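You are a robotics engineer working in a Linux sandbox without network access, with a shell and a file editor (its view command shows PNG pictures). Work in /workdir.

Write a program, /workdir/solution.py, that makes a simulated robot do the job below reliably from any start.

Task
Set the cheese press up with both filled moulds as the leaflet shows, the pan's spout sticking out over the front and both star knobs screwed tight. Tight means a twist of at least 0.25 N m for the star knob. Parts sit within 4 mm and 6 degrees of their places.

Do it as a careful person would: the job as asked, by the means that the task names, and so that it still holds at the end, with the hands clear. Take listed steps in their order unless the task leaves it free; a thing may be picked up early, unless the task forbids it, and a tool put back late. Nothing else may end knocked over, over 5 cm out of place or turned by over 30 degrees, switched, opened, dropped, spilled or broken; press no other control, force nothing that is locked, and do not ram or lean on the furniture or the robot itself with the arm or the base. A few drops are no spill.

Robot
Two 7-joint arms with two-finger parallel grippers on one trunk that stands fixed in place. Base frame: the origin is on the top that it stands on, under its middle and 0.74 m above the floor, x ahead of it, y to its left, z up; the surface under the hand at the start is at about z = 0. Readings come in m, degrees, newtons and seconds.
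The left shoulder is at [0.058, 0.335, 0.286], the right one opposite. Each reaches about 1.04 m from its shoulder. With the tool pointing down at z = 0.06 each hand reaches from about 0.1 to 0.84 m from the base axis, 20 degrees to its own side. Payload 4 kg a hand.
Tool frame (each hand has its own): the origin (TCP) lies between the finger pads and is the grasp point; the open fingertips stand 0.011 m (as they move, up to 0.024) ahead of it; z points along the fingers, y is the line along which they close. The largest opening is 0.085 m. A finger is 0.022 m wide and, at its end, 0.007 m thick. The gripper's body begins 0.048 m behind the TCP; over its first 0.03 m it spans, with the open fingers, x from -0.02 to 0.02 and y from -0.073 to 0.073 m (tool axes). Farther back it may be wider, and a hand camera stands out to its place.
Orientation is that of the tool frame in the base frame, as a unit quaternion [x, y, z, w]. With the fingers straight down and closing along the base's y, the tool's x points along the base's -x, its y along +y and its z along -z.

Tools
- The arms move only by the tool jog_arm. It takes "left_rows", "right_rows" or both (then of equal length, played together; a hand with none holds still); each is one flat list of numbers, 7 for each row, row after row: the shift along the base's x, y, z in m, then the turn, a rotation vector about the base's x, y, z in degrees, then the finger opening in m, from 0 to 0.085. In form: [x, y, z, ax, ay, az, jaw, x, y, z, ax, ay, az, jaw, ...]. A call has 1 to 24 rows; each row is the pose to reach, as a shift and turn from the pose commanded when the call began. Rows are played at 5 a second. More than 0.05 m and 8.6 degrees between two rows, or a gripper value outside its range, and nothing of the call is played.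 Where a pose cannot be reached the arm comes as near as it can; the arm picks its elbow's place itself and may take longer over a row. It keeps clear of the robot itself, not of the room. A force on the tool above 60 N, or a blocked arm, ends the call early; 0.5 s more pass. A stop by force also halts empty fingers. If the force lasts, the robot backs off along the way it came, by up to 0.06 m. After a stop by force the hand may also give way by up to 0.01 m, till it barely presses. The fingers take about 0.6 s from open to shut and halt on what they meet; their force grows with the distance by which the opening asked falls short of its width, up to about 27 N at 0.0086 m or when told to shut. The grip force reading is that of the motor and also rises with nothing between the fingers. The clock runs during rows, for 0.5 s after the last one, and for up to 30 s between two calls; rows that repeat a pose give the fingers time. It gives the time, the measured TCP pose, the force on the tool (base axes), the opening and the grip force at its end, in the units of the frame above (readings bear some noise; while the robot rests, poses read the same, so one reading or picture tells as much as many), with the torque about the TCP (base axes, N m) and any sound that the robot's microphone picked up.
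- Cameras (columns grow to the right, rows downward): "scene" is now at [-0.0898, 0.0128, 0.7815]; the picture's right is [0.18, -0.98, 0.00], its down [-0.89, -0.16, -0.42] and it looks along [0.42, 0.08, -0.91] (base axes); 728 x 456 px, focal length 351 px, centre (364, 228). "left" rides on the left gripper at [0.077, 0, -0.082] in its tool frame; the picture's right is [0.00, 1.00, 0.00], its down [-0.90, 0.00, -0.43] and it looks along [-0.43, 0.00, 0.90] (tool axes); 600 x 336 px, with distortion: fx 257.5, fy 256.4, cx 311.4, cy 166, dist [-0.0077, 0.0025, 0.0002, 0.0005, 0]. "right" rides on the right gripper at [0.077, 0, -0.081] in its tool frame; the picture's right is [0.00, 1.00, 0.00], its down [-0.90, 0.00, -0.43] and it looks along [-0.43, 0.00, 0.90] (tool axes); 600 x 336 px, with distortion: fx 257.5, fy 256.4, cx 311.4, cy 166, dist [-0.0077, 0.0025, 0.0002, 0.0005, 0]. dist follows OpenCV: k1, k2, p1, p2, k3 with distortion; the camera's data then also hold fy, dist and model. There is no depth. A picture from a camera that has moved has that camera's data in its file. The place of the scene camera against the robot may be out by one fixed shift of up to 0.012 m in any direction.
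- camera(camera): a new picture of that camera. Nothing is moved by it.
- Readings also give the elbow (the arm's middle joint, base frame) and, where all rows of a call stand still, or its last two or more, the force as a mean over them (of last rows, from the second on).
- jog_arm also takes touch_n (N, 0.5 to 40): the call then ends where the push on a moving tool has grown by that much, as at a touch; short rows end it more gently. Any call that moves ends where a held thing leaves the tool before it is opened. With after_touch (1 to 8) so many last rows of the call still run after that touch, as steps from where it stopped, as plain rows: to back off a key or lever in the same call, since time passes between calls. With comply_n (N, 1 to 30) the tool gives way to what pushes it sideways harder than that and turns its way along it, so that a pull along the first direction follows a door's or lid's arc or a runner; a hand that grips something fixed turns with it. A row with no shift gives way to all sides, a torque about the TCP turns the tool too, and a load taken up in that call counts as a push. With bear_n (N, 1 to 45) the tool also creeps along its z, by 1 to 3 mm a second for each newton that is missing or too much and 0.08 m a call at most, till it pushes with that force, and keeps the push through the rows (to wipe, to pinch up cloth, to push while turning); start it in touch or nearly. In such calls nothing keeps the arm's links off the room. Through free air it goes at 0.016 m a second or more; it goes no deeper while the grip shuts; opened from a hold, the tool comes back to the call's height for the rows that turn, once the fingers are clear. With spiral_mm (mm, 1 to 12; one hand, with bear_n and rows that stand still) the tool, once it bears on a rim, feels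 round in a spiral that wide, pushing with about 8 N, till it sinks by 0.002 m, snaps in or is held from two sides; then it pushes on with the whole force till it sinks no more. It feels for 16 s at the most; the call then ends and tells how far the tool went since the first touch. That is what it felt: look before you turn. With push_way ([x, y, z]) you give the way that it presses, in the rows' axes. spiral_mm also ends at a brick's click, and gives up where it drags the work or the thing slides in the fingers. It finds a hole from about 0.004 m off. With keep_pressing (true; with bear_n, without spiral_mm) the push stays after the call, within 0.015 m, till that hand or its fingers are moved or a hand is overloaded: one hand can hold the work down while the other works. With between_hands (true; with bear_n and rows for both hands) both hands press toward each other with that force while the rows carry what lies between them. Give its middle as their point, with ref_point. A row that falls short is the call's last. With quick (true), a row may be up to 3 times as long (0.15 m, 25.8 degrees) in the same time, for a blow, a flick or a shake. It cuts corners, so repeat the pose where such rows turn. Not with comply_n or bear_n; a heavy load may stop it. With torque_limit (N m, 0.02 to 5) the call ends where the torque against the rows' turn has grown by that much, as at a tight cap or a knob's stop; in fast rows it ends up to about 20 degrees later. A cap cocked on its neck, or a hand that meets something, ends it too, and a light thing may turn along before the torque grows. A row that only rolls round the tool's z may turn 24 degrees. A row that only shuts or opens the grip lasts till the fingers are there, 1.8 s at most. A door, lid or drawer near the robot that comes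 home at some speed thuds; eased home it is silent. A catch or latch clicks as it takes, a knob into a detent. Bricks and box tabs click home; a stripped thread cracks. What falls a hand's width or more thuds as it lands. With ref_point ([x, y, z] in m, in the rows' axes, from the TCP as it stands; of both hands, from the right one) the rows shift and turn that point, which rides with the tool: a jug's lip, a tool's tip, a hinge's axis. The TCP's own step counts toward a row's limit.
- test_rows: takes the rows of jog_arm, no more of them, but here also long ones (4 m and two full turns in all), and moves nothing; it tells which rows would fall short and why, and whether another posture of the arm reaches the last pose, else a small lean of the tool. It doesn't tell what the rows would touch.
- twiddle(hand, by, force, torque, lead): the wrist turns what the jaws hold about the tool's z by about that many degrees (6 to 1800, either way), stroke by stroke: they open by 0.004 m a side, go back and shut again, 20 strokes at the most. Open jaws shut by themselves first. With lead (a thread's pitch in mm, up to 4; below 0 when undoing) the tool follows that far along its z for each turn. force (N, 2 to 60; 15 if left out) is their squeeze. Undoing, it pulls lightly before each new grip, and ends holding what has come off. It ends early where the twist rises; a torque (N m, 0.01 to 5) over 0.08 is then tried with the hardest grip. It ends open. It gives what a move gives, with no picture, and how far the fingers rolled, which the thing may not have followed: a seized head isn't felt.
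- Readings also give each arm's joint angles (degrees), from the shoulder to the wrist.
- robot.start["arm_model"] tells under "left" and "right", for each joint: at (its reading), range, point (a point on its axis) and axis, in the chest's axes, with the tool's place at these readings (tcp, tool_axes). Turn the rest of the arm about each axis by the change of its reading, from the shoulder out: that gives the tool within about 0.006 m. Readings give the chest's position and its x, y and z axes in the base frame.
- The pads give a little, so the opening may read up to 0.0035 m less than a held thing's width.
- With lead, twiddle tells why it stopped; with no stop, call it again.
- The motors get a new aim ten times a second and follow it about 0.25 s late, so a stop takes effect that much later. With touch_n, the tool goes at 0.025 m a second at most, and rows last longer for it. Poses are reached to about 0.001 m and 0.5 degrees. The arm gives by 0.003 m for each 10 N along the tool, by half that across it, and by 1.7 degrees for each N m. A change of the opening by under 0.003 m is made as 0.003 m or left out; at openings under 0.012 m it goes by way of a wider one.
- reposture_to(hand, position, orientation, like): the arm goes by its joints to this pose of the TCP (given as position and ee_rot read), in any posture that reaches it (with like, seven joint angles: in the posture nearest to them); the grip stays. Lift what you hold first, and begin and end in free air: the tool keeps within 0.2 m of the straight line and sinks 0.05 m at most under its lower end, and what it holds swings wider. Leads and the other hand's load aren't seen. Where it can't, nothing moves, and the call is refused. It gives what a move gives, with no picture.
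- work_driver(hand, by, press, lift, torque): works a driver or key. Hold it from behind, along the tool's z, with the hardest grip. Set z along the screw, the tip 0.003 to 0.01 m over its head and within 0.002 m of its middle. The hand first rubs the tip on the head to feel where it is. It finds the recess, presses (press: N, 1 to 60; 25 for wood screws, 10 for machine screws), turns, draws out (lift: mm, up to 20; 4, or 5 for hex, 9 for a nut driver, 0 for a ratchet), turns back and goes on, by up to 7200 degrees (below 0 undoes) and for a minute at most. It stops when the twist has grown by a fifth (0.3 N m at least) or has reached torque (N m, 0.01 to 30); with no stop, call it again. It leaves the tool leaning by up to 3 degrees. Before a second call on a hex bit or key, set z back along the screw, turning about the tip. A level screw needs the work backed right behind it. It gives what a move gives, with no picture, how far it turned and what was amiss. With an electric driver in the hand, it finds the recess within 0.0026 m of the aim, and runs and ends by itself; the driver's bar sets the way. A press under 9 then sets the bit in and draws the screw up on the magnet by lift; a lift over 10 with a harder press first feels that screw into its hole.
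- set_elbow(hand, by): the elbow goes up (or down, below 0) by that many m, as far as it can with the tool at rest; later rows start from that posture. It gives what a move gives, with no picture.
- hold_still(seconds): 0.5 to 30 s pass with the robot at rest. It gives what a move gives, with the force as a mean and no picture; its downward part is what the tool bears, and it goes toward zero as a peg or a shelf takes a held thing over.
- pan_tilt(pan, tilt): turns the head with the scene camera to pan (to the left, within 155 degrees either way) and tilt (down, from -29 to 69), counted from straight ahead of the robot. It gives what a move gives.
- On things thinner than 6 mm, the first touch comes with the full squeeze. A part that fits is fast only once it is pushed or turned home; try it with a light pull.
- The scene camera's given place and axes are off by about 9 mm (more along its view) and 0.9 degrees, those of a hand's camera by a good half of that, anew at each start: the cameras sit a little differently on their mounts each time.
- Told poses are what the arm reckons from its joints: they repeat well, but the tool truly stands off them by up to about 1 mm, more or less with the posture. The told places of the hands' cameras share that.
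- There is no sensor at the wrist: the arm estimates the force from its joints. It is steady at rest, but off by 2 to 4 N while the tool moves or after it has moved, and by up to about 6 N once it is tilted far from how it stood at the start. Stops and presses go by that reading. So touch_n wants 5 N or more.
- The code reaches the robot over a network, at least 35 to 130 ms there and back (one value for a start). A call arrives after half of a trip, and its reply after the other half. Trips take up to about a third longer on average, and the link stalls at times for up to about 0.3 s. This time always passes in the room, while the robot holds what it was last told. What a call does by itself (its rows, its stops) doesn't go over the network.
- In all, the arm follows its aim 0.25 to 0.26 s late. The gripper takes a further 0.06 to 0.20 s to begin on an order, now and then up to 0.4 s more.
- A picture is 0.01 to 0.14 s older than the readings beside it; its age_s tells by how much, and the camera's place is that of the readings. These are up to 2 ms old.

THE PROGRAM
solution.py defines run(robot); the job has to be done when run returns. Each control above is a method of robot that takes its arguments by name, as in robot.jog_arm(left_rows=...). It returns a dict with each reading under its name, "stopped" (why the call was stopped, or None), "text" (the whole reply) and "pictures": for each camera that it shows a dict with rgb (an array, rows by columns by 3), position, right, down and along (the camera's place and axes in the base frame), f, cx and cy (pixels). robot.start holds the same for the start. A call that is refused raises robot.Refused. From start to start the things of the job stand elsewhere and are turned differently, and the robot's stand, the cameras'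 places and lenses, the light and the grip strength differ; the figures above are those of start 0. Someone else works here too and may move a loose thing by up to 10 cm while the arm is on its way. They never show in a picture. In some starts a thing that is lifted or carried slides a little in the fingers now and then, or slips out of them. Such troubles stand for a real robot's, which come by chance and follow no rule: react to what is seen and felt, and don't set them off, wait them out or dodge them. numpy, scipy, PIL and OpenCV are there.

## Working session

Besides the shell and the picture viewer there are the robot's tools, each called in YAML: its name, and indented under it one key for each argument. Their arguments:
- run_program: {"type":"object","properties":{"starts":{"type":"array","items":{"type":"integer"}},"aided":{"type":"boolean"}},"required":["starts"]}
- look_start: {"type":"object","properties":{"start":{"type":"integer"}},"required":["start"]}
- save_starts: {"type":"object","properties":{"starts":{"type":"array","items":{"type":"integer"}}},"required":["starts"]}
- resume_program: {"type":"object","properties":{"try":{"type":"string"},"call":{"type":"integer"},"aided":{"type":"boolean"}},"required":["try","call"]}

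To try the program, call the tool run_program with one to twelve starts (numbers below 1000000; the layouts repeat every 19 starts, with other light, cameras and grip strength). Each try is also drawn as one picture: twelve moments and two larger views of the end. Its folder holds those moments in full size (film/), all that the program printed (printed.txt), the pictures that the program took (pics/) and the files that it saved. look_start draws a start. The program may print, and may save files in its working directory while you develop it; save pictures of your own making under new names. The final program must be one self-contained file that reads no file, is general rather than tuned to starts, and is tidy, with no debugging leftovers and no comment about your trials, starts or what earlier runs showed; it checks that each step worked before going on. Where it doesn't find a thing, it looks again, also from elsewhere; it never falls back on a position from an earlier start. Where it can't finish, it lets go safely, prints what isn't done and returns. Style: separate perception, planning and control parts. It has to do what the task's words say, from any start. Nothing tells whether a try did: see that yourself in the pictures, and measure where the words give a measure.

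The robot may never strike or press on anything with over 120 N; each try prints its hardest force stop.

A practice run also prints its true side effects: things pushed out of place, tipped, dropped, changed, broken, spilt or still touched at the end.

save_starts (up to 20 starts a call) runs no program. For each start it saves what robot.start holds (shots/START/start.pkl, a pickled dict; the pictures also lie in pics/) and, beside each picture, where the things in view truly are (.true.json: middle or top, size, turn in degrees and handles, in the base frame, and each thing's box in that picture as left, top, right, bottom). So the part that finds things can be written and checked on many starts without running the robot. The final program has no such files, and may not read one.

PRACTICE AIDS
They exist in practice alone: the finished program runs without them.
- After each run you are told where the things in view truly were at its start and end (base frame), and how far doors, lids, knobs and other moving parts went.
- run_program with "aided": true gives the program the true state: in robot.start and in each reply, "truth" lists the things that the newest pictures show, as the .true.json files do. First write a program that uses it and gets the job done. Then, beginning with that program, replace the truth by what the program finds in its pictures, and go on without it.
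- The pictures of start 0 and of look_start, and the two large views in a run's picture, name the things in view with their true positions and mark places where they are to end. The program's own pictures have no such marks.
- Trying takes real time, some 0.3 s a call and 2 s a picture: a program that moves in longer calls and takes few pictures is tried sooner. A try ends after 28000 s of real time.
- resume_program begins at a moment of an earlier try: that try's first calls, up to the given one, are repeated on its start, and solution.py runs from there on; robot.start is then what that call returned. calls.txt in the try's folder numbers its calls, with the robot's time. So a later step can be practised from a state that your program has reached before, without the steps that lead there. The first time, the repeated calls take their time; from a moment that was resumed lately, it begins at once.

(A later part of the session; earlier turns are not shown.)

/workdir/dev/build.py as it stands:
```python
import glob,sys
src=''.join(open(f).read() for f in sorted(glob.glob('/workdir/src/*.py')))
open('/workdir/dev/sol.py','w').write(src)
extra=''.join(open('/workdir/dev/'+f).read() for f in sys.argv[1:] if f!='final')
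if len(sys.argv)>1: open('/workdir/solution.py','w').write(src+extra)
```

```bash
cd /workdir; cat src/h_job.py
```

```text
# ======================================================================================
# The job
# ======================================================================================


class Workplace:
    """Moves the hands about among the things on the table, and looks at those."""

    def __init__(self, robot):
        self.rig, self.scene = Rig(robot), Scene()
        self.arms = self.rig.arms
        self.unknown = [box(*WORK_AREA, (0, POST_TOP))]

    def other(self, arm):
        return next(other for other in self.arms.values() if other is not arm)

    def obstacles(self, *ignored):
        things = [solid for thing in self.scene.without(*ignored) for solid in thing.solids]
        return ROBOT_STAND + self.unknown + self.scene.room() + things

    def relief(self, *ignored, beside=None):
        """All that a hand has to keep clear of; `beside` is the arm that stays where it is."""
        solids = self.obstacles(*ignored)
        if beside:
            solids += [solid.moved(beside.tool) for solid in hand_solids(beside.opening)]
            solids += [] if beside.parked else arm_solids(beside.hand, beside.elbow, beside.tool)
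        return Relief(solids)

    def travel(self, arm, tool):
        hull = hand_skin(round(arm.opening))
        if arm.load:
            hull = np.vstack([hull, Thing(arm.load.kind, arm.grip).skin(8)])
        relief = self.relief(arm.load, beside=self.other(arm))
        arm.aim = arm.tool
        for way in routes(arm.hand, arm.place, place_of(arm.hand, tool), hull, relief, bool(arm.load))[:8]:
            if arm.reaches(way):
                return arm.follow(way)
        raise OutOfReach(f"the {arm.hand} hand has no way to {tool[:3, 3].round()}")

    def park(self, arm):
        if not arm.parked:
            self.travel(arm, parking(arm.hand))
            arm.straighten()

    def look_at(self, arm, target, distance, wish=None, slant=5):
        """Takes a picture of a point with a hand's camera; a list with the view, or an empty one."""
        relief = self.relief(beside=self.other(arm))
        tool = viewpoint(arm.hand, np.array(target, float), distance, slant, relief, wish)
        if tool is None:
            return []
        try:
            self.travel(arm, tool)
        except OutOfReach:
            return []
        arm.set_jaw(WIDEST)
        return [self.rig.look(arm.hand)]

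    def survey(self, shift=(0, 0)):
        """Pictures of the whole table and of the press, with all three cameras."""
        for arm in self.arms.values():
            self.park(arm)
        views = [self.rig.look("scene")]
        for hand, side in HANDS.items():
            arm, middle = self.arms[hand], self.scene.press.at + UP * 30
            end = middle + (0, side * 120, 0)
            for x, y in ((270, 470), (570, 450), (520, 130)):
                views += self.look_at(arm, (x + shift[0], side * y + shift[1], 0), 430)
            for target, distance, roll in ((middle, 330, 90), (end, 262, 70), (end, 262, -20), (middle, 300, -100)):
                views += self.look_at(arm, target, distance, with_roll(hand, roll))
            views += self.look_at(arm, (170, side * 110, 0), 400)
            self.park(arm)
        return views

    def study(self, point, distance):
        """Pictures of one spot from above, from two sides and from the head."""
        arm = self.arms["left" if point[1] > 0 else "right"]
        self.park(self.other(arm))
        rolls = sorted((-100, 0, 100), key=lambda roll: roll * np.sign(roll_of(arm.hand, arm.tool)), reverse=True)
        views = [self.rig.look("scene")]
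        for roll in rolls:
            views += self.look_at(arm, point, distance, with_roll(arm.hand, roll), 38 if roll else 5)
        return views + [self.rig.look("scene")]

    def get_to_know(self):
        """Finds the press, calibrates the cameras on it, and finds the other things."""
        pictures = self.rig.robot.start["pictures"]
        self.scene.get_bearings([self.rig.view_of(name, pictures[name]) for name in self.rig.cameras if name in pictures])
        for arm in self.arms.values():
            self.park(arm)
        for pan, tilt in ((None, None), (0, 62), (30, 62), (-30, 62)):
            if tilt:
                self.rig.call("pan_tilt", pan=pan, tilt=tilt)
            if self.scene.get_bearings([self.rig.look("scene")]):
                views = self.survey()
                if self.scene.calibrate(views):
                    self.scene.take_stock(views)
                    self.scene.refine(views)
                    self.unknown = []
                    return
        raise Impasse("the press is nowhere to be seen")

    def hunt(self, kind, last_pose=None):
        """Looks for one more part of a kind: round where it last was, then all over the table."""
        views = []
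        if last_pose is not None:
            spot = np.array([*last_pose[:2, 3], min(last_pose[2, 3], 60)])
            for distance, radius, least in ((300, 170, 0.58), (420, 320, 0.54)):
                views += self.study(spot, distance)
                if self.scene.find_any_way(kind, views, around(spot, radius), least, last_pose):
                    return
        for shift, least in (((0, 0), 0.5), ((-60, 70), 0.42)):
            views += self.survey(shift)
            if self.scene.find_any_way(kind, views, WORK_AREA, least, last_pose):
                return
        raise Impasse(f"a {kind.name} is nowhere to be seen")


class Job:
    """Brings the parts to their seats, one after the other."""

    TRIES_PER_SEAT = 8

    def __init__(self, robot):
        self.place = Workplace(robot)
        self.rig, self.scene, self.arms = self.place.rig, self.place.scene, self.place.arms
        self.seats = leaflet_steps()
        self.missing, self.mishaps = [], []

    @property
    def seated(self):
        return [seat.part for seat in self.seats if seat.part]

    def loose(self, kind):
        return [part for part in self.scene.of_kind(kind) if part not in self.seated]

    def next_step(self):
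        """The step that is due and its seat, or None. The knobs are tightened only when both are on."""
        steps = [(self.serve, seat) for seat in self.seats if not seat.done]
        steps += [(self.tighten, seat) for seat in self.seats if seat.kind is KNOB and not seat.tight]
        return steps[0] if steps else None

    def work(self):
        setbacks = {seat: 0 for seat in self.seats}
        while due := self.next_step():
            step, seat = due
            try:
                self.free_hands()
                if self.place.unknown:
                    self.place.get_to_know()
                while self.missing:
                    self.place.hunt(self.missing[-1].kind, self.missing[-1].pose)
                    self.missing.pop()
                step(seat)
            except Setback as setback:
                print(f"{seat.kind.name}: {setback}")
                setbacks[seat] += 1
                if setbacks[seat] >= self.TRIES_PER_SEAT:
                    raise Impasse(f"the {seat.kind.name} was tried too often") from setback
                if isinstance(setback, Loss):
                    self.write_off(setback.part)

    def write_off(self, part):
        """Notes that a part has to be looked for."""
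        self.scene.forget(part)
        self.missing.append(part)
        for seat in self.seats:
            if seat.part is part:
                seat.part, seat.done, seat.tight = None, False, False

    def free_hands(self):
        """Puts down what a hand still holds, and lifts the hands out of the things."""
        for arm in self.arms.values():
            if arm.load:
                try:
                    self.put_aside(arm)
                except Loss as loss:
                    self.write_off(loss.part)
            if arm.tool[2, 3] < 200:
                arm.aim = arm.tool
                arm.go(raised(arm.aim, min(70, 210 - arm.tool[2, 3])))

    def serve(self, seat):
        if not seat.part and not self.loose(seat.kind):
            self.place.hunt(seat.kind)
        seat.part = seat.part or next((part for part in self.loose(seat.kind) if seat.holds(part, self.scene.press)), None)
        if not seat.part:
            transfer = self.plan(seat)
            arm = self.fetch(transfer)
            if apart(transfer.goal, seat.pose(self.scene.press)) > 10:
                self.put_down(arm, transfer.goal)
            elif seat.kind is KNOB:
                self.start_thread(arm, seat, transfer)
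            else:
                self.set_in(arm, seat, transfer)
        if seat.kind is KNOB:
            self.run_down(seat)
        seat.done = True
        print(f"{seat.kind.name}: done")

    # ---- Taking a part ---------------------------------------------------------------

    def plan(self, seat):
        """The loose part that suits a seat best, and how to bring it there, or else to a place on the way.

        A part that has strayed on to the press goes first.
        """
        parts = self.loose(seat.kind)
        strays = [part for part in parts if part.at[2] > 20 and apart(part.pose, self.scene.press.pose) < PRESS.size
                  and not any(other.kind is part.kind and other.holds(part, self.scene.press) for other in self.seats)]
        parts = strays or parts
        kind, screwing, goal = seat.kind, seat.kind is KNOB, seat.pose(self.scene.press)
        reliefs = {part: self.place.relief(part) for part in parts}
        choices = [way for part in parts if tilt_of(part.pose) < 40 for way in
                   transfers(part, grasps(kind, screwing), goal, kind.spins, reliefs[part], self.mishaps, screwing)]
        choices = choices or [way for part in parts for way in stagings(part, reliefs[part], self.mishaps)]
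        if not choices:
            self.draw_out(parts[0])
        return min(choices, key=lambda way: way.cost + apart(way.part.pose, way.goal) / 500)

    def draw_out(self, part):
        """Draws a part that cannot be pinched into the open and gives it up, so that it is looked for anew."""
        if not self.scene.confirm(part, self.place.study(part.at, 260)):
            raise Loss(part, "it is not where it was")
        drag = plan_drag(part, self.place.obstacles(part))
        if not drag:
            raise Loss(part, "there is no way to take it")
        arm, end = self.arms[drag.hand], nudged(drag.start, drag.shift)
        self.place.park(self.place.other(arm))
        arm.set_jaw(0.0)
        self.place.travel(arm, backed(drag.start, 110))
        arm.go(backed(drag.start, 20))
        arm.go(backed(drag.start, -4), step=4.0, touch_n=TOUCH)
        arm.draw(drag.shift)
        for tool in (end, backed(end, 110)):
            arm.go(tool)
        part.pose = nudged(part.pose, drag.shift)
        raise Loss(part, "it was drawn out to be taken anew")

    def fetch(self, transfer):
        part, arm, grasp = transfer.part, self.arms[transfer.hand], transfer.grasp
        self.place.park(self.place.other(arm))
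        planned = part.pose
        self.place.travel(arm, raised(planned @ grasp.pose, 110))
        arm.set_jaw(grasp.opening)
        views = []
        for height in (110, clear_of(part, grasp) + 12):
            arm.settle(raised(part.pose @ grasp.pose, height))
            views.append(self.rig.look(arm.hand))
            if not self.scene.confirm(part, views[-1:], views[:-1]):
                raise Loss(part, "it is not where it was")
            if apart(part.pose, planned) > 6:
                raise Setback("it has been moved")
        self.scene.review([*views, self.rig.look("scene")], self.scene.without(part, *self.seated))
        take = part.pose @ grasp.pose
        if not clearance(self.place.relief(part), take, grasp.opening):
            raise Setback("something is in the fingers' way")
        arm.settle(raised(take, height - 6))
        self.mishaps.append(take)
        if arm.lower(take) > 2.0:
            raise Loss(part, "the fingers met something on their way down")
        arm.take(part, grasp)
        self.mishaps.pop()
        return arm

    # ---- Putting it in its place -----------------------------------------------------

    def line_up(self, arm, seat, goal, closely):
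        """Brings the load over its seat and measures both; gives the tool's pose that would seat it.

        The other hand's camera helps if it is to be done closely, or if the load has slid.
        """
        part = arm.load
        hover = raised(goal, seat.mouth - seat.z + 16)
        self.place.travel(arm, hover @ inverse(arm.grip))
        fixed = [self.scene.press, *self.seated]
        views = [self.rig.look(arm.hand), self.rig.look("scene")]
        correction, _ = (self.scene.anchor(view, fixed) for view in views)
        tool = correction @ arm.tool
        seen = self.scene.fit_held(part, views, tool, arm.grip)
        slide = inverse(tool @ arm.grip) @ part.pose
        if closely or part.kind in (BEAM, KNOB) or not seen or length(slide[:3, 3]) > 2 or tilt_of(slide) > 2.5:
            for view in self.side_view(arm):
                self.scene.anchor(view, fixed)
                seen = self.scene.fit_held(part, [*views, view], tool, arm.grip)
            if not seen:
                raise Setback("it does not sit in the fingers as it should")
        arm.grip = inverse(tool) @ part.pose
        if part.kind.round or part.kind is KNOB:
            goal = frame(goal[:3, 3], yaw_of(part.pose))
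        return inverse(correction) @ goal @ inverse(arm.grip)

    def look_over(self, arm, part):
        """Pictures of a part that a hand has just left: from where the hand is, from above, and from the head."""
        views = [self.rig.look(arm.hand)]
        views += self.place.look_at(arm, part.at, 270, with_roll(arm.hand, roll_of(arm.hand, arm.tool)))
        views.append(self.rig.look("scene"))
        for view in views:
            self.scene.anchor(view, [self.scene.press, *(other for other in self.seated if other is not part)])
        return views

    def side_view(self, arm):
        """A picture of an arm's load with the camera of the other hand, which then gets out of the way."""
        helper, part = self.place.other(arm), arm.load
        ends = carry(part.pose, [(s * POST_X * (part.kind is BEAM), 0, 0) for s in SIDES])
        target = max(ends, key=lambda end: end[1] * HANDS[helper.hand])
        skin = part.skin(8, grown=1)
        hand = [solid.moved(arm.tool) for solid in hand_solids(arm.opening)]
        wish = with_sight(skin[(length(skin - target) < 70) & ~within(skin, hand)], hand)
        for distance in (250, 310, 370):
            if views := self.place.look_at(helper, target, distance, wish, 55):
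                break
        self.place.park(helper)
        return views

    def set_in(self, arm, seat, transfer):
        part, depth = arm.load, seat.mouth - seat.z
        for attempt in range(3):
            put = self.line_up(arm, seat, transfer.goal, closely=attempt > 0)
            arm.settle(raised(put, depth + 4))
            left = arm.lower(raised(put, 0.3))
            if left > 2.0:
                arm.feel_in(3)
                left = arm.tool[2, 3] - put[2, 3]
            if left < 2.0:
                break
            arm.go(raised(put, depth + 16), step=8)
        else:
            raise Setback("it does not go in")
        arm.release(transfer.grasp.opening)
        part.pose = frame((*part.at[:2], seat.z), yaw_of(part.pose))
        arm.go(raised(arm.aim, 80), step=16)
        if not self.scene.confirm(part, self.look_over(arm, part)) or not seat.holds(part, self.scene.press):
            raise Loss(part, "it does not sit in its place")
        seat.part = part

    def put_down(self, arm, goal):
        """Sets the load on the table and gives it up, so that it is looked for and taken anew."""
        put = goal @ inverse(arm.grip)
        self.place.travel(arm, raised(put, 20))
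        arm.lower(raised(put, -16))
        self.let_go(arm)

    def put_aside(self, arm):
        """Puts the load on a free spot, or else straight down."""
        part = arm.load
        relief = self.place.relief(part)
        for spot, spin in itertools.product(resting_places(part, relief), (0, 45, -45, 90, -90)):
            goal = spot @ frame(yaw=yaw_of(part.pose) + spin)
            put = goal @ inverse(arm.grip)
            if strain(arm.hand, put) < 1.5 and clearance(relief, put, min(arm.opening + 14, WIDEST)):
                with contextlib.suppress(OutOfReach):
                    self.put_down(arm, goal)
        arm.lower(raised(arm.aim, -part.skin(20)[:, 2].min() - 5))
        self.let_go(arm)

    @staticmethod
    def let_go(arm):
        part = arm.load
        arm.release()
        raise Loss(part, "it was put down to be taken anew")

    # ---- The knobs -------------------------------------------------------------------

    def start_thread(self, arm, seat, transfer):
        part = arm.load
        for attempt in range(3):
            put = self.line_up(arm, seat, transfer.goal, closely=attempt > 0)
            arm.settle(raised(put, seat.mouth - seat.z + 4))
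            if arm.lower(raised(put, 3)) > seat.mouth - seat.z - 2.6:
                arm.feel_in(3)
            arm.turn_load(-175)
            if arm.load_is_fast():
                break
            arm.go(raised(arm.aim, 16), step=8)
        else:
            raise Setback("it does not catch the thread")
        arm.release(transfer.grasp.opening)
        part.pose = frame((*seat.pose(self.scene.press)[:2, 3], seat.mouth - 2), yaw_of(part.pose))
        seat.part = part

    def run_down(self, seat):
        """Screws a knob on till it is close over its washer."""
        for _ in range(4):
            angle = (seat.part.at[2] - seat.z - 1.5) / THREAD_PITCH * 360
            if angle < 90 or self.screw(seat, min(angle, 720))[1]:
                break

    def tighten(self, seat):
        """Screws a knob down till it takes the full twist twice, and sees that it sits on its washer."""
        knob, stops = seat.part, 0
        for _ in range(10):
            arm, stopped = self.screw(seat, 30 if stops else 720)
            stops = stops + 1 if stopped else 0
            if stops == 2:
                break
        else:
            raise Loss(knob, "it does not get tight")
        arm.go(raised(arm.aim, 70), step=16)
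        views = self.look_over(arm, knob)
        guesses = [frame(knob.at + UP * rise, spin) for rise in (0, 5) for spin in (0, 24, 48)]
        seen, match = best_fit(KNOB, guesses, views, self.scene.without(knob), ON_THREAD)
        knob.pose = seen.pose
        if not match.good or abs(knob.at[2] - seat.z) > 2.5:
            raise Loss(knob, "it does not sit on its washer")
        seat.tight = True
        print(f"{seat.kind.name}: tight")

    def screw(self, seat, angle):
        """Turns a knob on its rod; gives the arm that did it, and whether the knob took the full twist."""
        knob = seat.part
        arm = self.reach_round(knob)
        rolled, stopped = arm.twiddle(angle)
        knob.pose = raised(knob.pose, max(-rolled / 360 * THREAD_PITCH, seat.z - knob.at[2]))
        return arm, stopped

    def reach_round(self, knob):
        """Brings open fingers round a knob on its rod; gives their arm."""
        arm = min(self.arms.values(), key=lambda arm: apart(arm.tool, knob.pose))
        over = frame(knob.at + UP * KNOB_DEPTH, yaw_of(arm.tool @ DOWN)) @ DOWN
        if apart(arm.tool, over) > 5 or arm.opening < 50:
            hand, over = screwing_pose(knob)
            arm = self.arms[hand]
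            self.place.park(self.place.other(arm))
            self.place.travel(arm, raised(over, 50))
        arm.set_jaw(max(arm.jaw, 62.0))
        arm.settle(raised(over, max(arm.tool[2, 3] - over[2, 3], 0)))
        if arm.tool[2, 3] > over[2, 3] + 1 and arm.lower(over) > 3:
            raise Loss(knob, "the fingers do not get round it")
        return arm

    def leave(self):
        """Lets go safely, takes the hands away, and tells what is not done."""
        for step in (self.free_hands, *(functools.partial(self.place.park, arm) for arm in self.arms.values())):
            try:
                step()
            except Setback as setback:
                print(f"While leaving: {setback}")
        undone = [seat.kind.name for seat in self.seats if not seat.done]
        undone += ["tightening a knob" for seat in self.seats if seat.kind is KNOB and not seat.tight]
        print("Not done: " + ", ".join(undone) if undone else "The press is set up.")


def run(robot):
    job = Job(robot)
    try:
        job.work()
    except (Impasse, Setback) as reason:
        print(f"Giving up: {reason}")
    job.leave()
```

resume_program:
  try: "018_start46"
  call: 497

```text
start 46: the program ran to its end; ended at 1541 s after 412 calls; force stops 0; side effects: none; picture: runs/023_start46/film.png
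truly, at the start (base frame, m): whey pan middle [0.194, 0.14, 0.011], turned -64.0 degrees; draining grid middle [0.48, 0.179, 0.015], turned -65.0 degrees; filled cheese mould middle [0.18, -0.39, 0.031], turned -135.0 degrees; wooden follower middle [0.445, -0.421, 0.02], turned 104.0 degrees; thick washer middle [0.21, -0.204, 0.003], turned 17.0 degrees; filled cheese mould middle [0.305, -0.498, 0.031], turned -94.0 degrees; wooden follower middle [0.416, -0.526, 0.02], turned 12.0 degrees; thick washer middle [0.409, -0.255, 0.003], turned -8.0 degrees; press beam middle [0.642, 0.179, 0.011], turned -100.0 degrees; star knob middle [0.491, -0.232, 0.022], turned -85.0 degrees; star knob middle [0.514, -0.3, 0.022], turned -90.0 degrees; scrubbing brush middle [0.719, -0.687, 0.042], turned -70.0 degrees; leaflet middle [0.683, -0.301, 0.133], turned -86.0 degrees
truly, at the end (base frame, m): whey pan middle [0.301, -0.15, 0.041], turned -90.0 degrees; draining grid middle [0.315, -0.151, 0.049], turned -90.0 degrees; filled cheese mould middle [0.316, -0.207, 0.071], turned -135.0 degrees; wooden follower middle [0.316, -0.094, 0.098], turned 148.0 degrees; thick washer middle [0.315, -0.009, 0.144], turned 75.0 degrees; filled cheese mould middle [0.316, -0.094, 0.071], turned -20.0 degrees; wooden follower middle [0.315, -0.206, 0.098], turned 72.0 degrees; thick washer middle [0.315, -0.289, 0.144], turned 0.0 degrees; press beam middle [0.316, -0.15, 0.13], turned -90.0 degrees; star knob middle [0.314, -0.292, 0.16], turned -32.0 degrees; star knob middle [0.315, -0.012, 0.16], turned -2.0 degrees
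state off by 1
seated 6
[49] beam: it was drawn out to be taken anew
[272] star knob: something is in the fingers' way
[295] star knob: it was put down to be taken anew
[413] The press is set up.
cpu 75 calls 413
```

View /workdir/runs/023_start46/film.png

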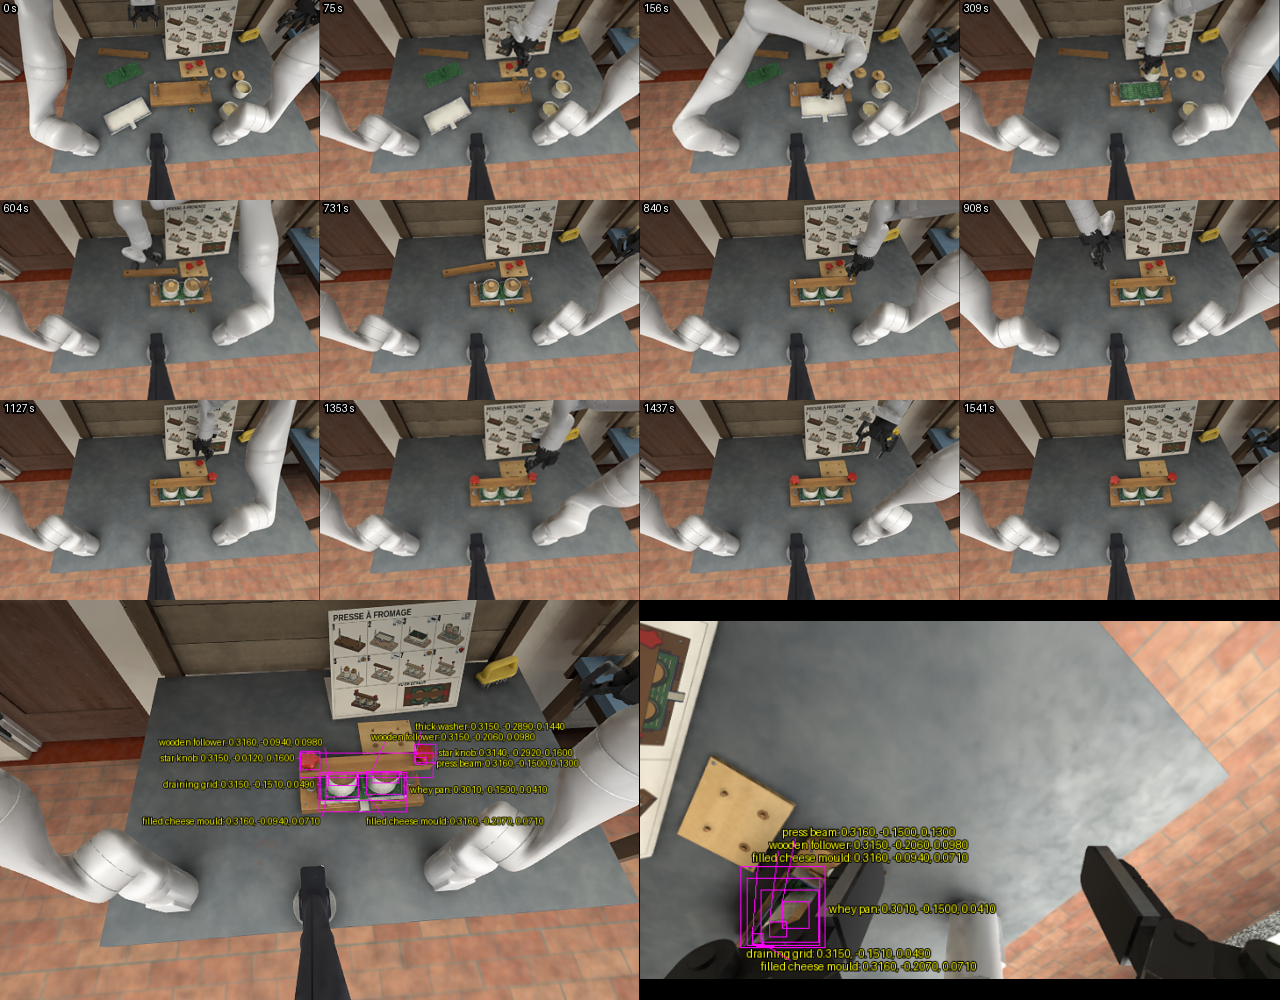

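```bash
cd /workdir; cat runs/023_start46/printed.txt | head -40; cat dev/t_dbg.py; ls runs/023_start46 | head -20
```

```text
state off by 1
seated 6
[49] beam: it was drawn out to be taken anew
[272] star knob: something is in the fingers' way
[295] star knob: it was put down to be taken anew
[413] The press is set up.
cpu 75 calls 413


# ---- development wrapper (not part of the final program)
import pickle, time, traceback
np.set_printoptions(suppress=True,linewidth=200,precision=1)
_NAMES={'whey pan':PAN,'draining grid':GRID,'filled cheese mould':MOULD,'wooden follower':FOLLOWER,'thick washer':WASHER,'press beam':BEAM,'star knob':KNOB}
_MID={PAN:(0,-14,11),GRID:(0,0,15),MOULD:(0,0,31),FOLLOWER:(0,0,20),WASHER:(0,0,3),BEAM:(0,0,11),KNOB:(0,0,14)}
class _Spy:
    def __init__(s,robot): s._r=robot; s.start=robot.start; s.Refused=robot.Refused; s.log=[('start',{},robot.start)]; s.truth=[]
    def __getattr__(s,n):
        def f(**k):
            try: r=getattr(s._r,n)(**k)
            except s._r.Refused as e:
                s.log.append((n,k,('refused',str(e)))); raise
            keep=dict(r)
            if n!='camera': keep.pop('pictures',None)
            else: keep['pictures']={c:{**p,'rgb':cv2.imencode('.png',np.ascontiguousarray(p['rgb']))[1]} for c,p in r['pictures'].items()}
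            s.log.append((n,k,keep))
            if r.get('truth'):
                t=r['truth']; s.truth=(t['things'] if isinstance(t,dict) else t)+s.truth[:30]
            if n=='twiddle' or 'spiral_mm' in k or r.get('stopped') or any('heard' in q or 'sound' in q for q in r):
                h=k.get('hand') or ('left' if 'left_rows' in k else 'right')
                _say('  *',n,[l[:110] for l in r['text'].split('\n') if not l.startswith(('left_','right_','chest','head','time','left joints','right joints'))],np.array(r.get(h+'_position',0))*1000,r.get(h+'_ft_force'))
            return r
        return f
_LINES=[]
def _say(*a): _LINES.append(f"[{len(_spy.log)}] "+' '.join(str(x) for x in a))
def _err(t):
    T=[x for x in _spy.truth[:14] if _NAMES.get(x['name']) is t.kind]
    if not T: return ''
    c=carry(t.pose,_MID[t.kind]); x=min(T,key=lambda x:length(np.array(x['centre'])*1000-c))
    return f"err{c-np.array(x['centre'])*1000} tilt {tilt_of(t.pose):.1f}/{x['tilt']}"
def _wrap(cls,name,after):
    f=getattr(cls,name)
    def g(self,*a,**k):
        r=f(self,*a,**k); after(self,r,*a); return r
    setattr(cls,name,g)
def _pl(T): return f"({T[0,3]:.1f},{T[1,3]:.1f},{T[2,3]:.1f}) y{yaw_of(T):.1f} t{tilt_of(T):.1f}"
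def _m(S,t,V): return [f"{m.share:.2f}/{m.expected:.0f}" for m in (S.match(t,[v],S.without(t)) for v in V)]
_wrap(Scene,'confirm',lambda S,r,t,V,*a:_say(' confirm',t.kind.name,r,_pl(t.pose),_m(S,t,V),_err(t)))
_wrap(Scene,'fit_held',lambda S,r,t,V,*a:_say(' held',r,_pl(t.pose),_m(S,t,V),_err(t),'slack',V[0].slack[:3]))
_wrap(Scene,'add_best',lambda S,r,k,*a:_say(' find',k.name,r and _pl(r.pose)))
_wrap(Arm,'lower',lambda A,r,t:_say(' lower left',round(r,1),A.tool[:2,3]-t[:2,3],A.reading('ft_force')))
_wrap(Arm,'take',lambda A,r,p,g:_say(' take',round(A.opening,1),A.reading('joint angles')))
_wrap(Arm,'load_is_fast',lambda A,r:_say(' fast',r,_pl(A.load.pose)))
_wrap(Job,'plan',lambda J,r,s:_say('plan',s.kind.name,_pl(r.part.pose),r.hand,'lean',round(tilt_of(r.part.pose@r.grasp.pose@DOWN)),'to',_pl(r.goal),'open',r.grasp.opening,'cost',round(r.cost,2),'t',J.rig.readings['time_s']))
_run=run; _print=print
def print(*a): _say('>>',*a); str(a[0]).endswith((': done',': tight')) or _print(f"[{len(_spy.log)}]",*a)
def run(robot):
    global _spy
    _spy=_Spy(robot); t0=time.process_time()
    try: _run(_spy)
    except Exception: _print(traceback.format_exc()[-1500:])
    finally:
        _print('cpu',round(time.process_time()-t0),'calls',len(_spy.log))
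        open('trace.txt','w').write('\n'.join(_LINES)+'\n'); pickle.dump(_spy.log,open('log.pkl','wb'))
calls.txt
film
film.png
log.pkl
pics
printed.txt
solution.py
trace.txt
```

resume_program:
  try: "018_start36"
  call: 610

```text
start 36: the program ran to its end; ended at 1468 s after 236 calls; force stops 0; side effects: none; picture: runs/024_start36/film.png
truly, at the start (base frame, m): whey pan middle [0.298, 0.383, 0.011], turned -96.0 degrees; draining grid middle [0.574, 0.381, 0.015], turned -169.0 degrees; filled cheese mould middle [0.306, -0.198, 0.031], turned 61.0 degrees; wooden follower middle [0.428, -0.225, 0.02], turned -8.0 degrees; thick washer middle [0.551, -0.217, 0.003], turned -141.0 degrees; filled cheese mould middle [0.33, -0.376, 0.031], turned -107.0 degrees; wooden follower middle [0.464, -0.407, 0.02], turned 180.0 degrees; thick washer middle [0.2, -0.142, 0.003], turned 38.0 degrees; press beam middle [0.565, 0.198, 0.011], turned -3.0 degrees; star knob middle [0.484, -0.013, 0.022], turned 25.0 degrees; star knob middle [0.523, -0.085, 0.022], turned -91.0 degrees; leaflet middle [0.696, -0.074, 0.133], turned -90.0 degrees; scrubbing brush middle [0.719, -0.487, 0.042], turned -70.0 degrees
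truly, at the end (base frame, m): whey pan middle [0.302, 0.051, 0.041], turned -90.0 degrees; draining grid middle [0.315, 0.05, 0.049], turned 90.0 degrees; filled cheese mould middle [0.317, 0.106, 0.071], turned 73.0 degrees; wooden follower middle [0.316, 0.107, 0.098], turned 37.0 degrees; filled cheese mould middle [0.316, -0.006, 0.071], turned -48.0 degrees; wooden follower middle [0.315, -0.006, 0.098], turned -122.0 degrees; press beam middle [0.315, 0.05, 0.13], turned -90.0 degrees; star knob middle [0.317, -0.09, 0.16], turned 92.0 degrees; star knob middle [0.315, 0.188, 0.16], turned 0.0 degrees
state off by 1
seated 8
[237] The press is set up.
cpu 86 calls 237
```

resume_program:
  try: "018_start37"
  call: 667

```text
start 37: the program ran to its end; ended at 1463 s after 221 calls; force stops 0; side effects: none; picture: runs/025_start37/film.png
truly, at the start (base frame, m): whey pan middle [0.246, 0.381, 0.011], turned -109.0 degrees; draining grid middle [0.46, 0.272, 0.015], turned 80.0 degrees; filled cheese mould middle [0.347, -0.198, 0.031], turned -81.0 degrees; wooden follower middle [0.163, 0.019, 0.02], turned 149.0 degrees; thick washer middle [0.201, -0.073, 0.003], turned -64.0 degrees; filled cheese mould middle [0.199, -0.299, 0.031], turned -178.0 degrees; wooden follower middle [0.312, -0.365, 0.02], turned -103.0 degrees; thick washer middle [0.46, 0.077, 0.003], turned -113.0 degrees; press beam middle [0.671, 0.356, 0.011], turned -106.0 degrees; star knob middle [0.512, -0.046, 0.022], turned -121.0 degrees; star knob middle [0.492, -0.134, 0.022], turned -74.0 degrees; leaflet middle [0.675, -0.109, 0.133], turned -88.0 degrees
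truly, at the end (base frame, m): whey pan middle [0.3, 0.05, 0.041], turned -90.0 degrees; draining grid middle [0.315, 0.051, 0.049], turned 90.0 degrees; filled cheese mould middle [0.316, 0.107, 0.071], turned -22.0 degrees; wooden follower middle [0.316, 0.107, 0.098], turned 141.0 degrees; filled cheese mould middle [0.315, -0.005, 0.071], turned -151.0 degrees; wooden follower middle [0.316, -0.005, 0.098], turned -72.0 degrees; press beam middle [0.315, 0.05, 0.13], turned -90.0 degrees; star knob middle [0.314, -0.091, 0.16], turned -39.0 degrees; star knob middle [0.316, 0.188, 0.16], turned 32.0 degrees
state off by 1
seated 9
[98] star knob: it was put down to be taken anew
[222] The press is set up.
cpu 33 calls 222
```

```bash
cd /workdir/dev; python build.py t_dbg.py; wc -l ../solution.py; tail -5 ../solution.py | cut -c1-150; grep -c "state off" ../solution.py
```

```text
2333 ../solution.py
    try: _run(_spy)
    except Exception: _print(traceback.format_exc()[-1500:])
    finally:
        _print('cpu',round(time.process_time()-t0),'calls',len(_spy.log))
        open('trace.txt','w').write('\n'.join(_LINES)+'\n'); pickle.dump(_spy.log,open('log.pkl','wb'))
0
```

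run_program:
  starts: [100,101,102,103,104,105,106,107,108,109]
  aided: false

```text
start 100: the program ran to its end; ended at 1185 s after 641 calls; force stops 0; side effects: none; picture: runs/026_start100/film.png
truly, at the start (base frame, m): whey pan middle [0.268, 0.278, 0.011], turned -87.0 degrees; draining grid middle [0.494, 0.237, 0.015], turned -87.0 degrees; filled cheese mould middle [0.242, -0.275, 0.031], turned 14.0 degrees; wooden follower middle [0.437, -0.319, 0.02], turned -97.0 degrees; thick washer middle [0.456, -0.038, 0.003], turned 77.0 degrees; filled cheese mould middle [0.231, -0.387, 0.031], turned -85.0 degrees; wooden follower middle [0.358, -0.436, 0.02], turned -14.0 degrees; thick washer middle [0.474, 0.071, 0.003], turned -152.0 degrees; press beam middle [0.611, 0.237, 0.011], turned -94.0 degrees; star knob middle [0.493, -0.138, 0.022], turned -96.0 degrees; star knob middle [0.531, -0.225, 0.022], turned -159.0 degrees; leaflet middle [0.695, -0.198, 0.133], turned -89.0 degrees
truly, at the end (base frame, m): whey pan middle [0.301, -0.05, 0.041], turned -89.0 degrees; draining grid middle [0.316, -0.049, 0.049], turned -90.0 degrees; filled cheese mould middle [0.316, 0.007, 0.071], turned 45.0 degrees; wooden follower middle [0.316, 0.007, 0.098], turned -53.0 degrees; thick washer middle [0.315, -0.189, 0.144], turned 77.0 degrees; filled cheese mould middle [0.316, -0.104, 0.071], turned -41.0 degrees; wooden follower middle [0.315, -0.105, 0.098], turned 41.0 degrees; press beam middle [0.315, -0.049, 0.13], turned -90.0 degrees; star knob middle [0.314, -0.192, 0.16], turned -18.0 degrees; star knob middle [0.314, 0.089, 0.16], turned -58.0 degrees
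[642] The press is set up.
cpu 108 calls 642

start 101: the program ran to its end; ended at 1143 s after 621 calls; force stops 0; side effects: none; picture: runs/026_start101/film.png
truly, at the start (base frame, m): whey pan middle [0.189, 0.577, 0.011], turned -61.0 degrees; draining grid middle [0.435, 0.621, 0.015], turned -90.0 degrees; filled cheese mould middle [0.18, 0.075, 0.031], turned -67.0 degrees; wooden follower middle [0.322, -0.012, 0.02], turned -106.0 degrees; thick washer middle [0.702, 0.435, 0.003], turned -170.0 degrees; filled cheese mould middle [0.185, -0.163, 0.031], turned -43.0 degrees; wooden follower middle [0.332, -0.125, 0.02], turned 110.0 degrees; thick washer middle [0.199, 0.249, 0.003], turned -49.0 degrees; press beam middle [0.556, 0.548, 0.011], turned -91.0 degrees; star knob middle [0.501, 0.181, 0.022], turned 121.0 degrees; star knob middle [0.457, -0.04, 0.014], turned -82.0 degrees; leaflet middle [0.686, 0.069, 0.133], turned -87.0 degrees
truly, at the end (base frame, m): whey pan middle [0.301, 0.25, 0.041], turned -90.0 degrees; draining grid middle [0.316, 0.251, 0.049], turned -90.0 degrees; filled cheese mould middle [0.317, 0.308, 0.071], turned -7.0 degrees; wooden follower middle [0.316, 0.307, 0.098], turned -61.0 degrees; filled cheese mould middle [0.316, 0.194, 0.071], turned -44.0 degrees; wooden follower middle [0.316, 0.194, 0.098], turned 140.0 degrees; press beam middle [0.316, 0.25, 0.13], turned -90.0 degrees; star knob middle [0.314, 0.391, 0.16], turned -146.0 degrees; star knob middle [0.315, 0.108, 0.16], turned -16.0 degrees
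[622] The press is set up.
cpu 98 calls 622

start 102: the program ran to its end; ended at 1223 s after 679 calls; force stops 0; side effects: none; picture: runs/026_start102/film.png
truly, at the start (base frame, m): whey pan middle [0.31, 0.382, 0.011], turned -102.0 degrees; draining grid middle [0.557, 0.407, 0.015], turned -154.0 degrees; filled cheese mould middle [0.21, -0.203, 0.031], turned -108.0 degrees; wooden follower middle [0.397, -0.287, 0.02], turned -28.0 degrees; thick washer middle [0.356, -0.189, 0.003], turned -18.0 degrees; filled cheese mould middle [0.246, -0.355, 0.031], turned -99.0 degrees; wooden follower middle [0.376, -0.426, 0.02], turned -122.0 degrees; thick washer middle [0.509, -0.223, 0.003], turned 103.0 degrees; press beam middle [0.579, 0.191, 0.011], turned -174.0 degrees; star knob middle [0.494, -0.029, 0.022], turned -84.0 degrees; star knob middle [0.514, -0.1, 0.022], turned -90.0 degrees; leaflet middle [0.671, -0.084, 0.133], turned -87.0 degrees
truly, at the end (base frame, m): whey pan middle [0.301, 0.051, 0.041], turned -89.0 degrees; draining grid middle [0.316, 0.05, 0.049], turned 91.0 degrees; filled cheese mould middle [0.316, 0.105, 0.071], turned -109.0 degrees; wooden follower middle [0.316, 0.105, 0.098], turned 22.0 degrees; filled cheese mould middle [0.316, -0.006, 0.071], turned -72.0 degrees; wooden follower middle [0.315, -0.006, 0.098], turned -47.0 degrees; press beam middle [0.315, 0.05, 0.13], turned 90.0 degrees; star knob middle [0.315, -0.092, 0.16], turned -2.0 degrees; star knob middle [0.315, 0.188, 0.16], turned 1.0 degrees
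[194] cheese mould: the cheese mould slipped out of the left hand
[680] The press is set up.
cpu 112 calls 680

start 103: the program ran to its end; ended at 1136 s after 620 calls; force stops 0; side effects: none; picture: runs/026_start103/film.png
truly, at the start (base frame, m): whey pan middle [0.194, 0.14, 0.011], turned -64.0 degrees; draining grid middle [0.48, 0.179, 0.015], turned -65.0 degrees; filled cheese mould middle [0.18, -0.39, 0.031], turned -135.0 degrees; wooden follower middle [0.445, -0.421, 0.02], turned 104.0 degrees; thick washer middle [0.21, -0.204, 0.003], turned 17.0 degrees; filled cheese mould middle [0.305, -0.498, 0.031], turned -95.0 degrees; wooden follower middle [0.416, -0.526, 0.02], turned 12.0 degrees; thick washer middle [0.409, -0.255, 0.003], turned -8.0 degrees; press beam middle [0.642, 0.179, 0.011], turned -100.0 degrees; star knob middle [0.491, -0.232, 0.022], turned -85.0 degrees; star knob middle [0.514, -0.3, 0.022], turned -90.0 degrees; leaflet middle [0.683, -0.302, 0.133], turned -86.0 degrees
truly, at the end (base frame, m): whey pan middle [0.301, -0.15, 0.041], turned -90.0 degrees; draining grid middle [0.315, -0.15, 0.049], turned -90.0 degrees; filled cheese mould middle [0.316, -0.206, 0.071], turned -121.0 degrees; wooden follower middle [0.316, -0.094, 0.098], turned 164.0 degrees; thick washer middle [0.314, -0.01, 0.144], turned 48.0 degrees; filled cheese mould middle [0.315, -0.094, 0.071], turned -21.0 degrees; wooden follower middle [0.316, -0.206, 0.098], turned 72.0 degrees; thick washer middle [0.315, -0.29, 0.144], turned -22.0 degrees; press beam middle [0.315, -0.15, 0.13], turned -90.0 degrees; star knob middle [0.314, -0.292, 0.16], turned -32.0 degrees; star knob middle [0.316, -0.011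, 0.16], turned 44.0 degrees
[621] The press is set up.
cpu 102 calls 621

start 104: the program ran to its end; ended at 1172 s after 649 calls; force stops 0; side effects: none; picture: runs/026_start104/film.png
truly, at the start (base frame, m): whey pan middle [0.232, 0.564, 0.011], turned -90.0 degrees; draining grid middle [0.41, 0.543, 0.015], turned -97.0 degrees; filled cheese mould middle [0.113, -0.007, 0.031], turned -106.0 degrees; wooden follower middle [0.243, -0.067, 0.02], turned 157.0 degrees; thick washer middle [0.394, 0.269, 0.003], turned 143.0 degrees; filled cheese mould middle [0.12, -0.131, 0.031], turned -162.0 degrees; wooden follower middle [0.364, -0.06, 0.02], turned 175.0 degrees; thick washer middle [0.356, 0.076, 0.003], turned -47.0 degrees; press beam middle [0.547, 0.53, 0.011], turned 98.0 degrees; star knob middle [0.45, 0.115, 0.022], turned -89.0 degrees; star knob middle [0.452, 0.039, 0.022], turned 85.0 degrees; leaflet middle [0.626, 0.111, 0.133], turned -96.0 degrees
truly, at the end (base frame, m): whey pan middle [0.251, 0.199, 0.041], turned -90.0 degrees; draining grid middle [0.267, 0.2, 0.049], turned -90.0 degrees; filled cheese mould middle [0.268, 0.255, 0.071], turned -108.0 degrees; wooden follower middle [0.267, 0.144, 0.098], turned 158.0 degrees; filled cheese mould middle [0.267, 0.143, 0.071], turned -178.0 degrees; wooden follower middle [0.267, 0.256, 0.098], turned -155.0 degrees; thick washer middle [0.265, 0.34, 0.144], turned -32.0 degrees; press beam middle [0.265, 0.2, 0.13], turned 90.0 degrees; star knob middle [0.263, 0.059, 0.16], turned -67.0 degrees; star knob middle [0.265, 0.342, 0.16], turned -177.0 degrees
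[94] whey pan: it is not where it was
[594] star knob: screwing was stopped: the grip shut on nothing
[595] star knob: the left arm was stopped: stopped in row 2 (left hand): the held thing left the tool; the commanded pose is now the measured one
[650] The press is set up.
cpu 102 calls 650

start 105: the program ran to its end; ended at 1263 s after 687 calls; force stops 0; side effects: none; picture: runs/026_start105/film.png
truly, at the start (base frame, m): whey pan middle [0.16, 0.077, 0.011], turned -97.0 degrees; draining grid middle [0.377, 0.178, 0.015], turned -73.0 degrees; filled cheese mould middle [0.231, -0.403, 0.031], turned -70.0 degrees; wooden follower middle [0.404, -0.386, 0.02], turned 94.0 degrees; thick washer middle [0.433, -0.259, 0.011], turned -141.0 degrees; filled cheese mould middle [0.317, -0.582, 0.031], turned 25.0 degrees; wooden follower middle [0.523, -0.452, 0.02], turned -177.0 degrees; thick washer middle [0.466, -0.088, 0.003], turned 47.0 degrees; press beam middle [0.587, 0.136, 0.011], turned -99.0 degrees; star knob middle [0.528, -0.231, 0.022], turned -87.0 degrees; star knob middle [0.514, -0.3, 0.022], turned -90.0 degrees
truly, at the end (base frame, m): whey pan middle [0.302, -0.15, 0.041], turned -90.0 degrees; draining grid middle [0.317, -0.151, 0.049], turned -90.0 degrees; filled cheese mould middle [0.316, -0.206, 0.071], turned -30.0 degrees; wooden follower middle [0.316, -0.094, 0.098], turned 152.0 degrees; thick washer middle [0.315, -0.289, 0.144], turned -112.0 degrees; filled cheese mould middle [0.316, -0.094, 0.071], turned 117.0 degrees; wooden follower middle [0.315, -0.206, 0.098], turned -135.0 degrees; thick washer middle [0.316, -0.01, 0.144], turned 61.0 degrees; press beam middle [0.315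, -0.151, 0.13], turned -90.0 degrees; star knob middle [0.316, -0.012, 0.16], turned 32.0 degrees; star knob middle [0.315, -0.292, 0.16], turned -2.0 degrees
[115] whey pan: it does not sit in the fingers as it should
[688] The press is set up.
cpu 116 calls 688

start 106: the program ran to its end; ended at 1216 s after 702 calls; force stops 0; side effects: none; picture: runs/026_start106/film.png
truly, at the start (base frame, m): whey pan middle [0.243, 0.39, 0.011], turned -85.0 degrees; draining grid middle [0.409, 0.361, 0.015], turned -100.0 degrees; filled cheese mould middle [0.275, -0.219, 0.031], turned -85.0 degrees; wooden follower middle [0.47, -0.274, 0.02], turned 3.0 degrees; thick washer middle [0.551, -0.184, 0.003], turned -158.0 degrees; filled cheese mould middle [0.187, -0.354, 0.031], turned -74.0 degrees; wooden follower middle [0.376, -0.334, 0.02], turned 91.0 degrees; thick washer middle [0.12, -0.138, 0.003], turned 15.0 degrees; press beam middle [0.551, 0.384, 0.011], turned 90.0 degrees; star knob middle [0.475, -0.036, 0.022], turned -91.0 degrees; star knob middle [0.514, -0.1, 0.022], turned -90.0 degrees; leaflet middle [0.69, -0.046, 0.133], turned -92.0 degrees
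truly, at the end (base frame, m): whey pan middle [0.301, 0.05, 0.041], turned -90.0 degrees; draining grid middle [0.316, 0.051, 0.049], turned -90.0 degrees; filled cheese mould middle [0.316, 0.107, 0.071], turned -56.0 degrees; wooden follower middle [0.315, 0.106, 0.098], turned 48.0 degrees; filled cheese mould middle [0.316, -0.007, 0.071], turned -55.0 degrees; wooden follower middle [0.316, -0.006, 0.098], turned 136.0 degrees; thick washer middle [0.316, 0.189, 0.144], turned 60.0 degrees; press beam middle [0.315, 0.05, 0.13], turned 90.0 degrees; star knob middle [0.315, -0.092, 0.16], turned -5.0 degrees; star knob middle [0.315, 0.188, 0.16], turned 4.0 degrees
[224] cheese mould: the cheese mould slipped out of the left hand
[440] washer: the washer slipped out of the right hand
[703] The press is set up.
cpu 108 calls 703

start 107: the program ran to its end; ended at 1176 s after 621 calls; force stops 0; side effects: none; picture: runs/026_start107/film.png
truly, at the start (base frame, m): whey pan middle [0.298, 0.486, 0.011], turned -78.0 degrees; draining grid middle [0.469, 0.419, 0.015], turned 87.0 degrees; filled cheese mould middle [0.382, -0.079, 0.031], turned -72.0 degrees; wooden follower middle [0.347, -0.337, 0.02], turned -23.0 degrees; thick washer middle [0.114, 0.129, 0.003], turned 91.0 degrees; filled cheese mould middle [0.152, -0.162, 0.031], turned -99.0 degrees; wooden follower middle [0.519, -0.239, 0.02], turned 134.0 degrees; thick washer middle [0.425, 0.061, 0.01], turned 21.0 degrees; press beam middle [0.584, 0.486, 0.011], turned 94.0 degrees; star knob middle [0.519, 0.039, 0.022], turned -168.0 degrees; star knob middle [0.506, -0.106, 0.014], turned 18.0 degrees; leaflet middle [0.677, 0.054, 0.133], turned -90.0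 degrees
truly, at the end (base frame, m): whey pan middle [0.3, 0.149, 0.041], turned -90.0 degrees; draining grid middle [0.316, 0.15, 0.049], turned 90.0 degrees; filled cheese mould middle [0.316, 0.206, 0.071], turned -43.0 degrees; wooden follower middle [0.316, 0.093, 0.098], turned 36.0 degrees; filled cheese mould middle [0.317, 0.093, 0.071], turned -70.0 degrees; wooden follower middle [0.315, 0.206, 0.098], turned 179.0 degrees; press beam middle [0.315, 0.15, 0.13], turned 90.0 degrees; star knob middle [0.313, 0.01, 0.16], turned -97.0 degrees; star knob middle [0.317, 0.291, 0.16], turned 116.0 degrees
[622] The press is set up.
cpu 106 calls 622

start 108: the program ran to its end; ended at 1213 s after 659 calls; force stops 0; side effects: none; picture: runs/026_start108/film.png
truly, at the start (base frame, m): whey pan middle [0.303, 0.275, 0.011], turned -98.0 degrees; draining grid middle [0.531, 0.342, 0.015], turned -117.0 degrees; filled cheese mould middle [0.252, -0.294, 0.031], turned 149.0 degrees; wooden follower middle [0.389, -0.309, 0.02], turned -53.0 degrees; thick washer middle [0.181, -0.029, 0.003], turned -156.0 degrees; filled cheese mould middle [0.242, -0.453, 0.031], turned -97.0 degrees; wooden follower middle [0.435, -0.454, 0.02], turned 153.0 degrees; thick washer middle [0.521, -0.013, 0.003], turned -37.0 degrees; press beam middle [0.586, 0.127, 0.011], turned -178.0 degrees; star knob middle [0.488, -0.155, 0.022], turned -89.0 degrees; star knob middle [0.522, -0.275, 0.014], turned -87.0 degrees; leaflet middle [0.675, -0.222, 0.133], turned -95.0 degrees
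truly, at the end (base frame, m): whey pan middle [0.301, -0.049, 0.041], turned -90.0 degrees; draining grid middle [0.315, -0.05, 0.049], turned -90.0 degrees; filled cheese mould middle [0.316, 0.006, 0.071], turned 174.0 degrees; wooden follower middle [0.316, 0.006, 0.098], turned -8.0 degrees; filled cheese mould middle [0.316, -0.105, 0.071], turned -20.0 degrees; wooden follower middle [0.315, -0.106, 0.098], turned -146.0 degrees; press beam middle [0.315, -0.05, 0.13], turned 90.0 degrees; star knob middle [0.314, -0.192, 0.16], turned -18.0 degrees; star knob middle [0.315, 0.088, 0.16], turned 13.0 degrees
[177] cheese mould: it is not where it was
[660] The press is set up.
cpu 107 calls 660

start 109: the program ran to its end; ended at 1134 s after 622 calls; force stops 0; side effects: none; picture: runs/026_start109/film.png
truly, at the start (base frame, m): whey pan middle [0.196, 0.548, 0.011], turned -109.0 degrees; draining grid middle [0.459, 0.647, 0.015], turned 158.0 degrees; filled cheese mould middle [0.152, 0.099, 0.031], turned -112.0 degrees; wooden follower middle [0.323, -0.053, 0.02], turned -59.0 degrees; thick washer middle [0.433, 0.356, 0.003], turned -168.0 degrees; filled cheese mould middle [0.167, -0.041, 0.031], turned -83.0 degrees; wooden follower middle [0.495, -0.169, 0.02], turned 21.0 degrees; thick washer middle [0.477, -0.059, 0.003], turned 37.0 degrees; press beam middle [0.559, 0.463, 0.011], turned -2.0 degrees; star knob middle [0.48, 0.16, 0.022], turned -83.0 degrees; star knob middle [0.425, 0.013, 0.014], turned -89.0 degrees; leaflet middle [0.671, 0.114, 0.133], turned -93.0 degrees
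truly, at the end (base frame, m): whey pan middle [0.3, 0.249, 0.041], turned -90.0 degrees; draining grid middle [0.315, 0.25, 0.049], turned 90.0 degrees; filled cheese mould middle [0.316, 0.306, 0.071], turned -51.0 degrees; wooden follower middle [0.315, 0.306, 0.098], turned -14.0 degrees; thick washer middle [0.315, 0.389, 0.144], turned -153.0 degrees; filled cheese mould middle [0.315, 0.194, 0.071], turned -83.0 degrees; wooden follower middle [0.315, 0.193, 0.098], turned 66.0 degrees; press beam middle [0.315, 0.25, 0.13], turned -90.0 degrees; star knob middle [0.315, 0.388, 0.16], turned -2.0 degrees; star knob middle [0.314, 0.108, 0.16], turned -17.0 degrees
[623] The press is set up.
cpu 99 calls 623
```

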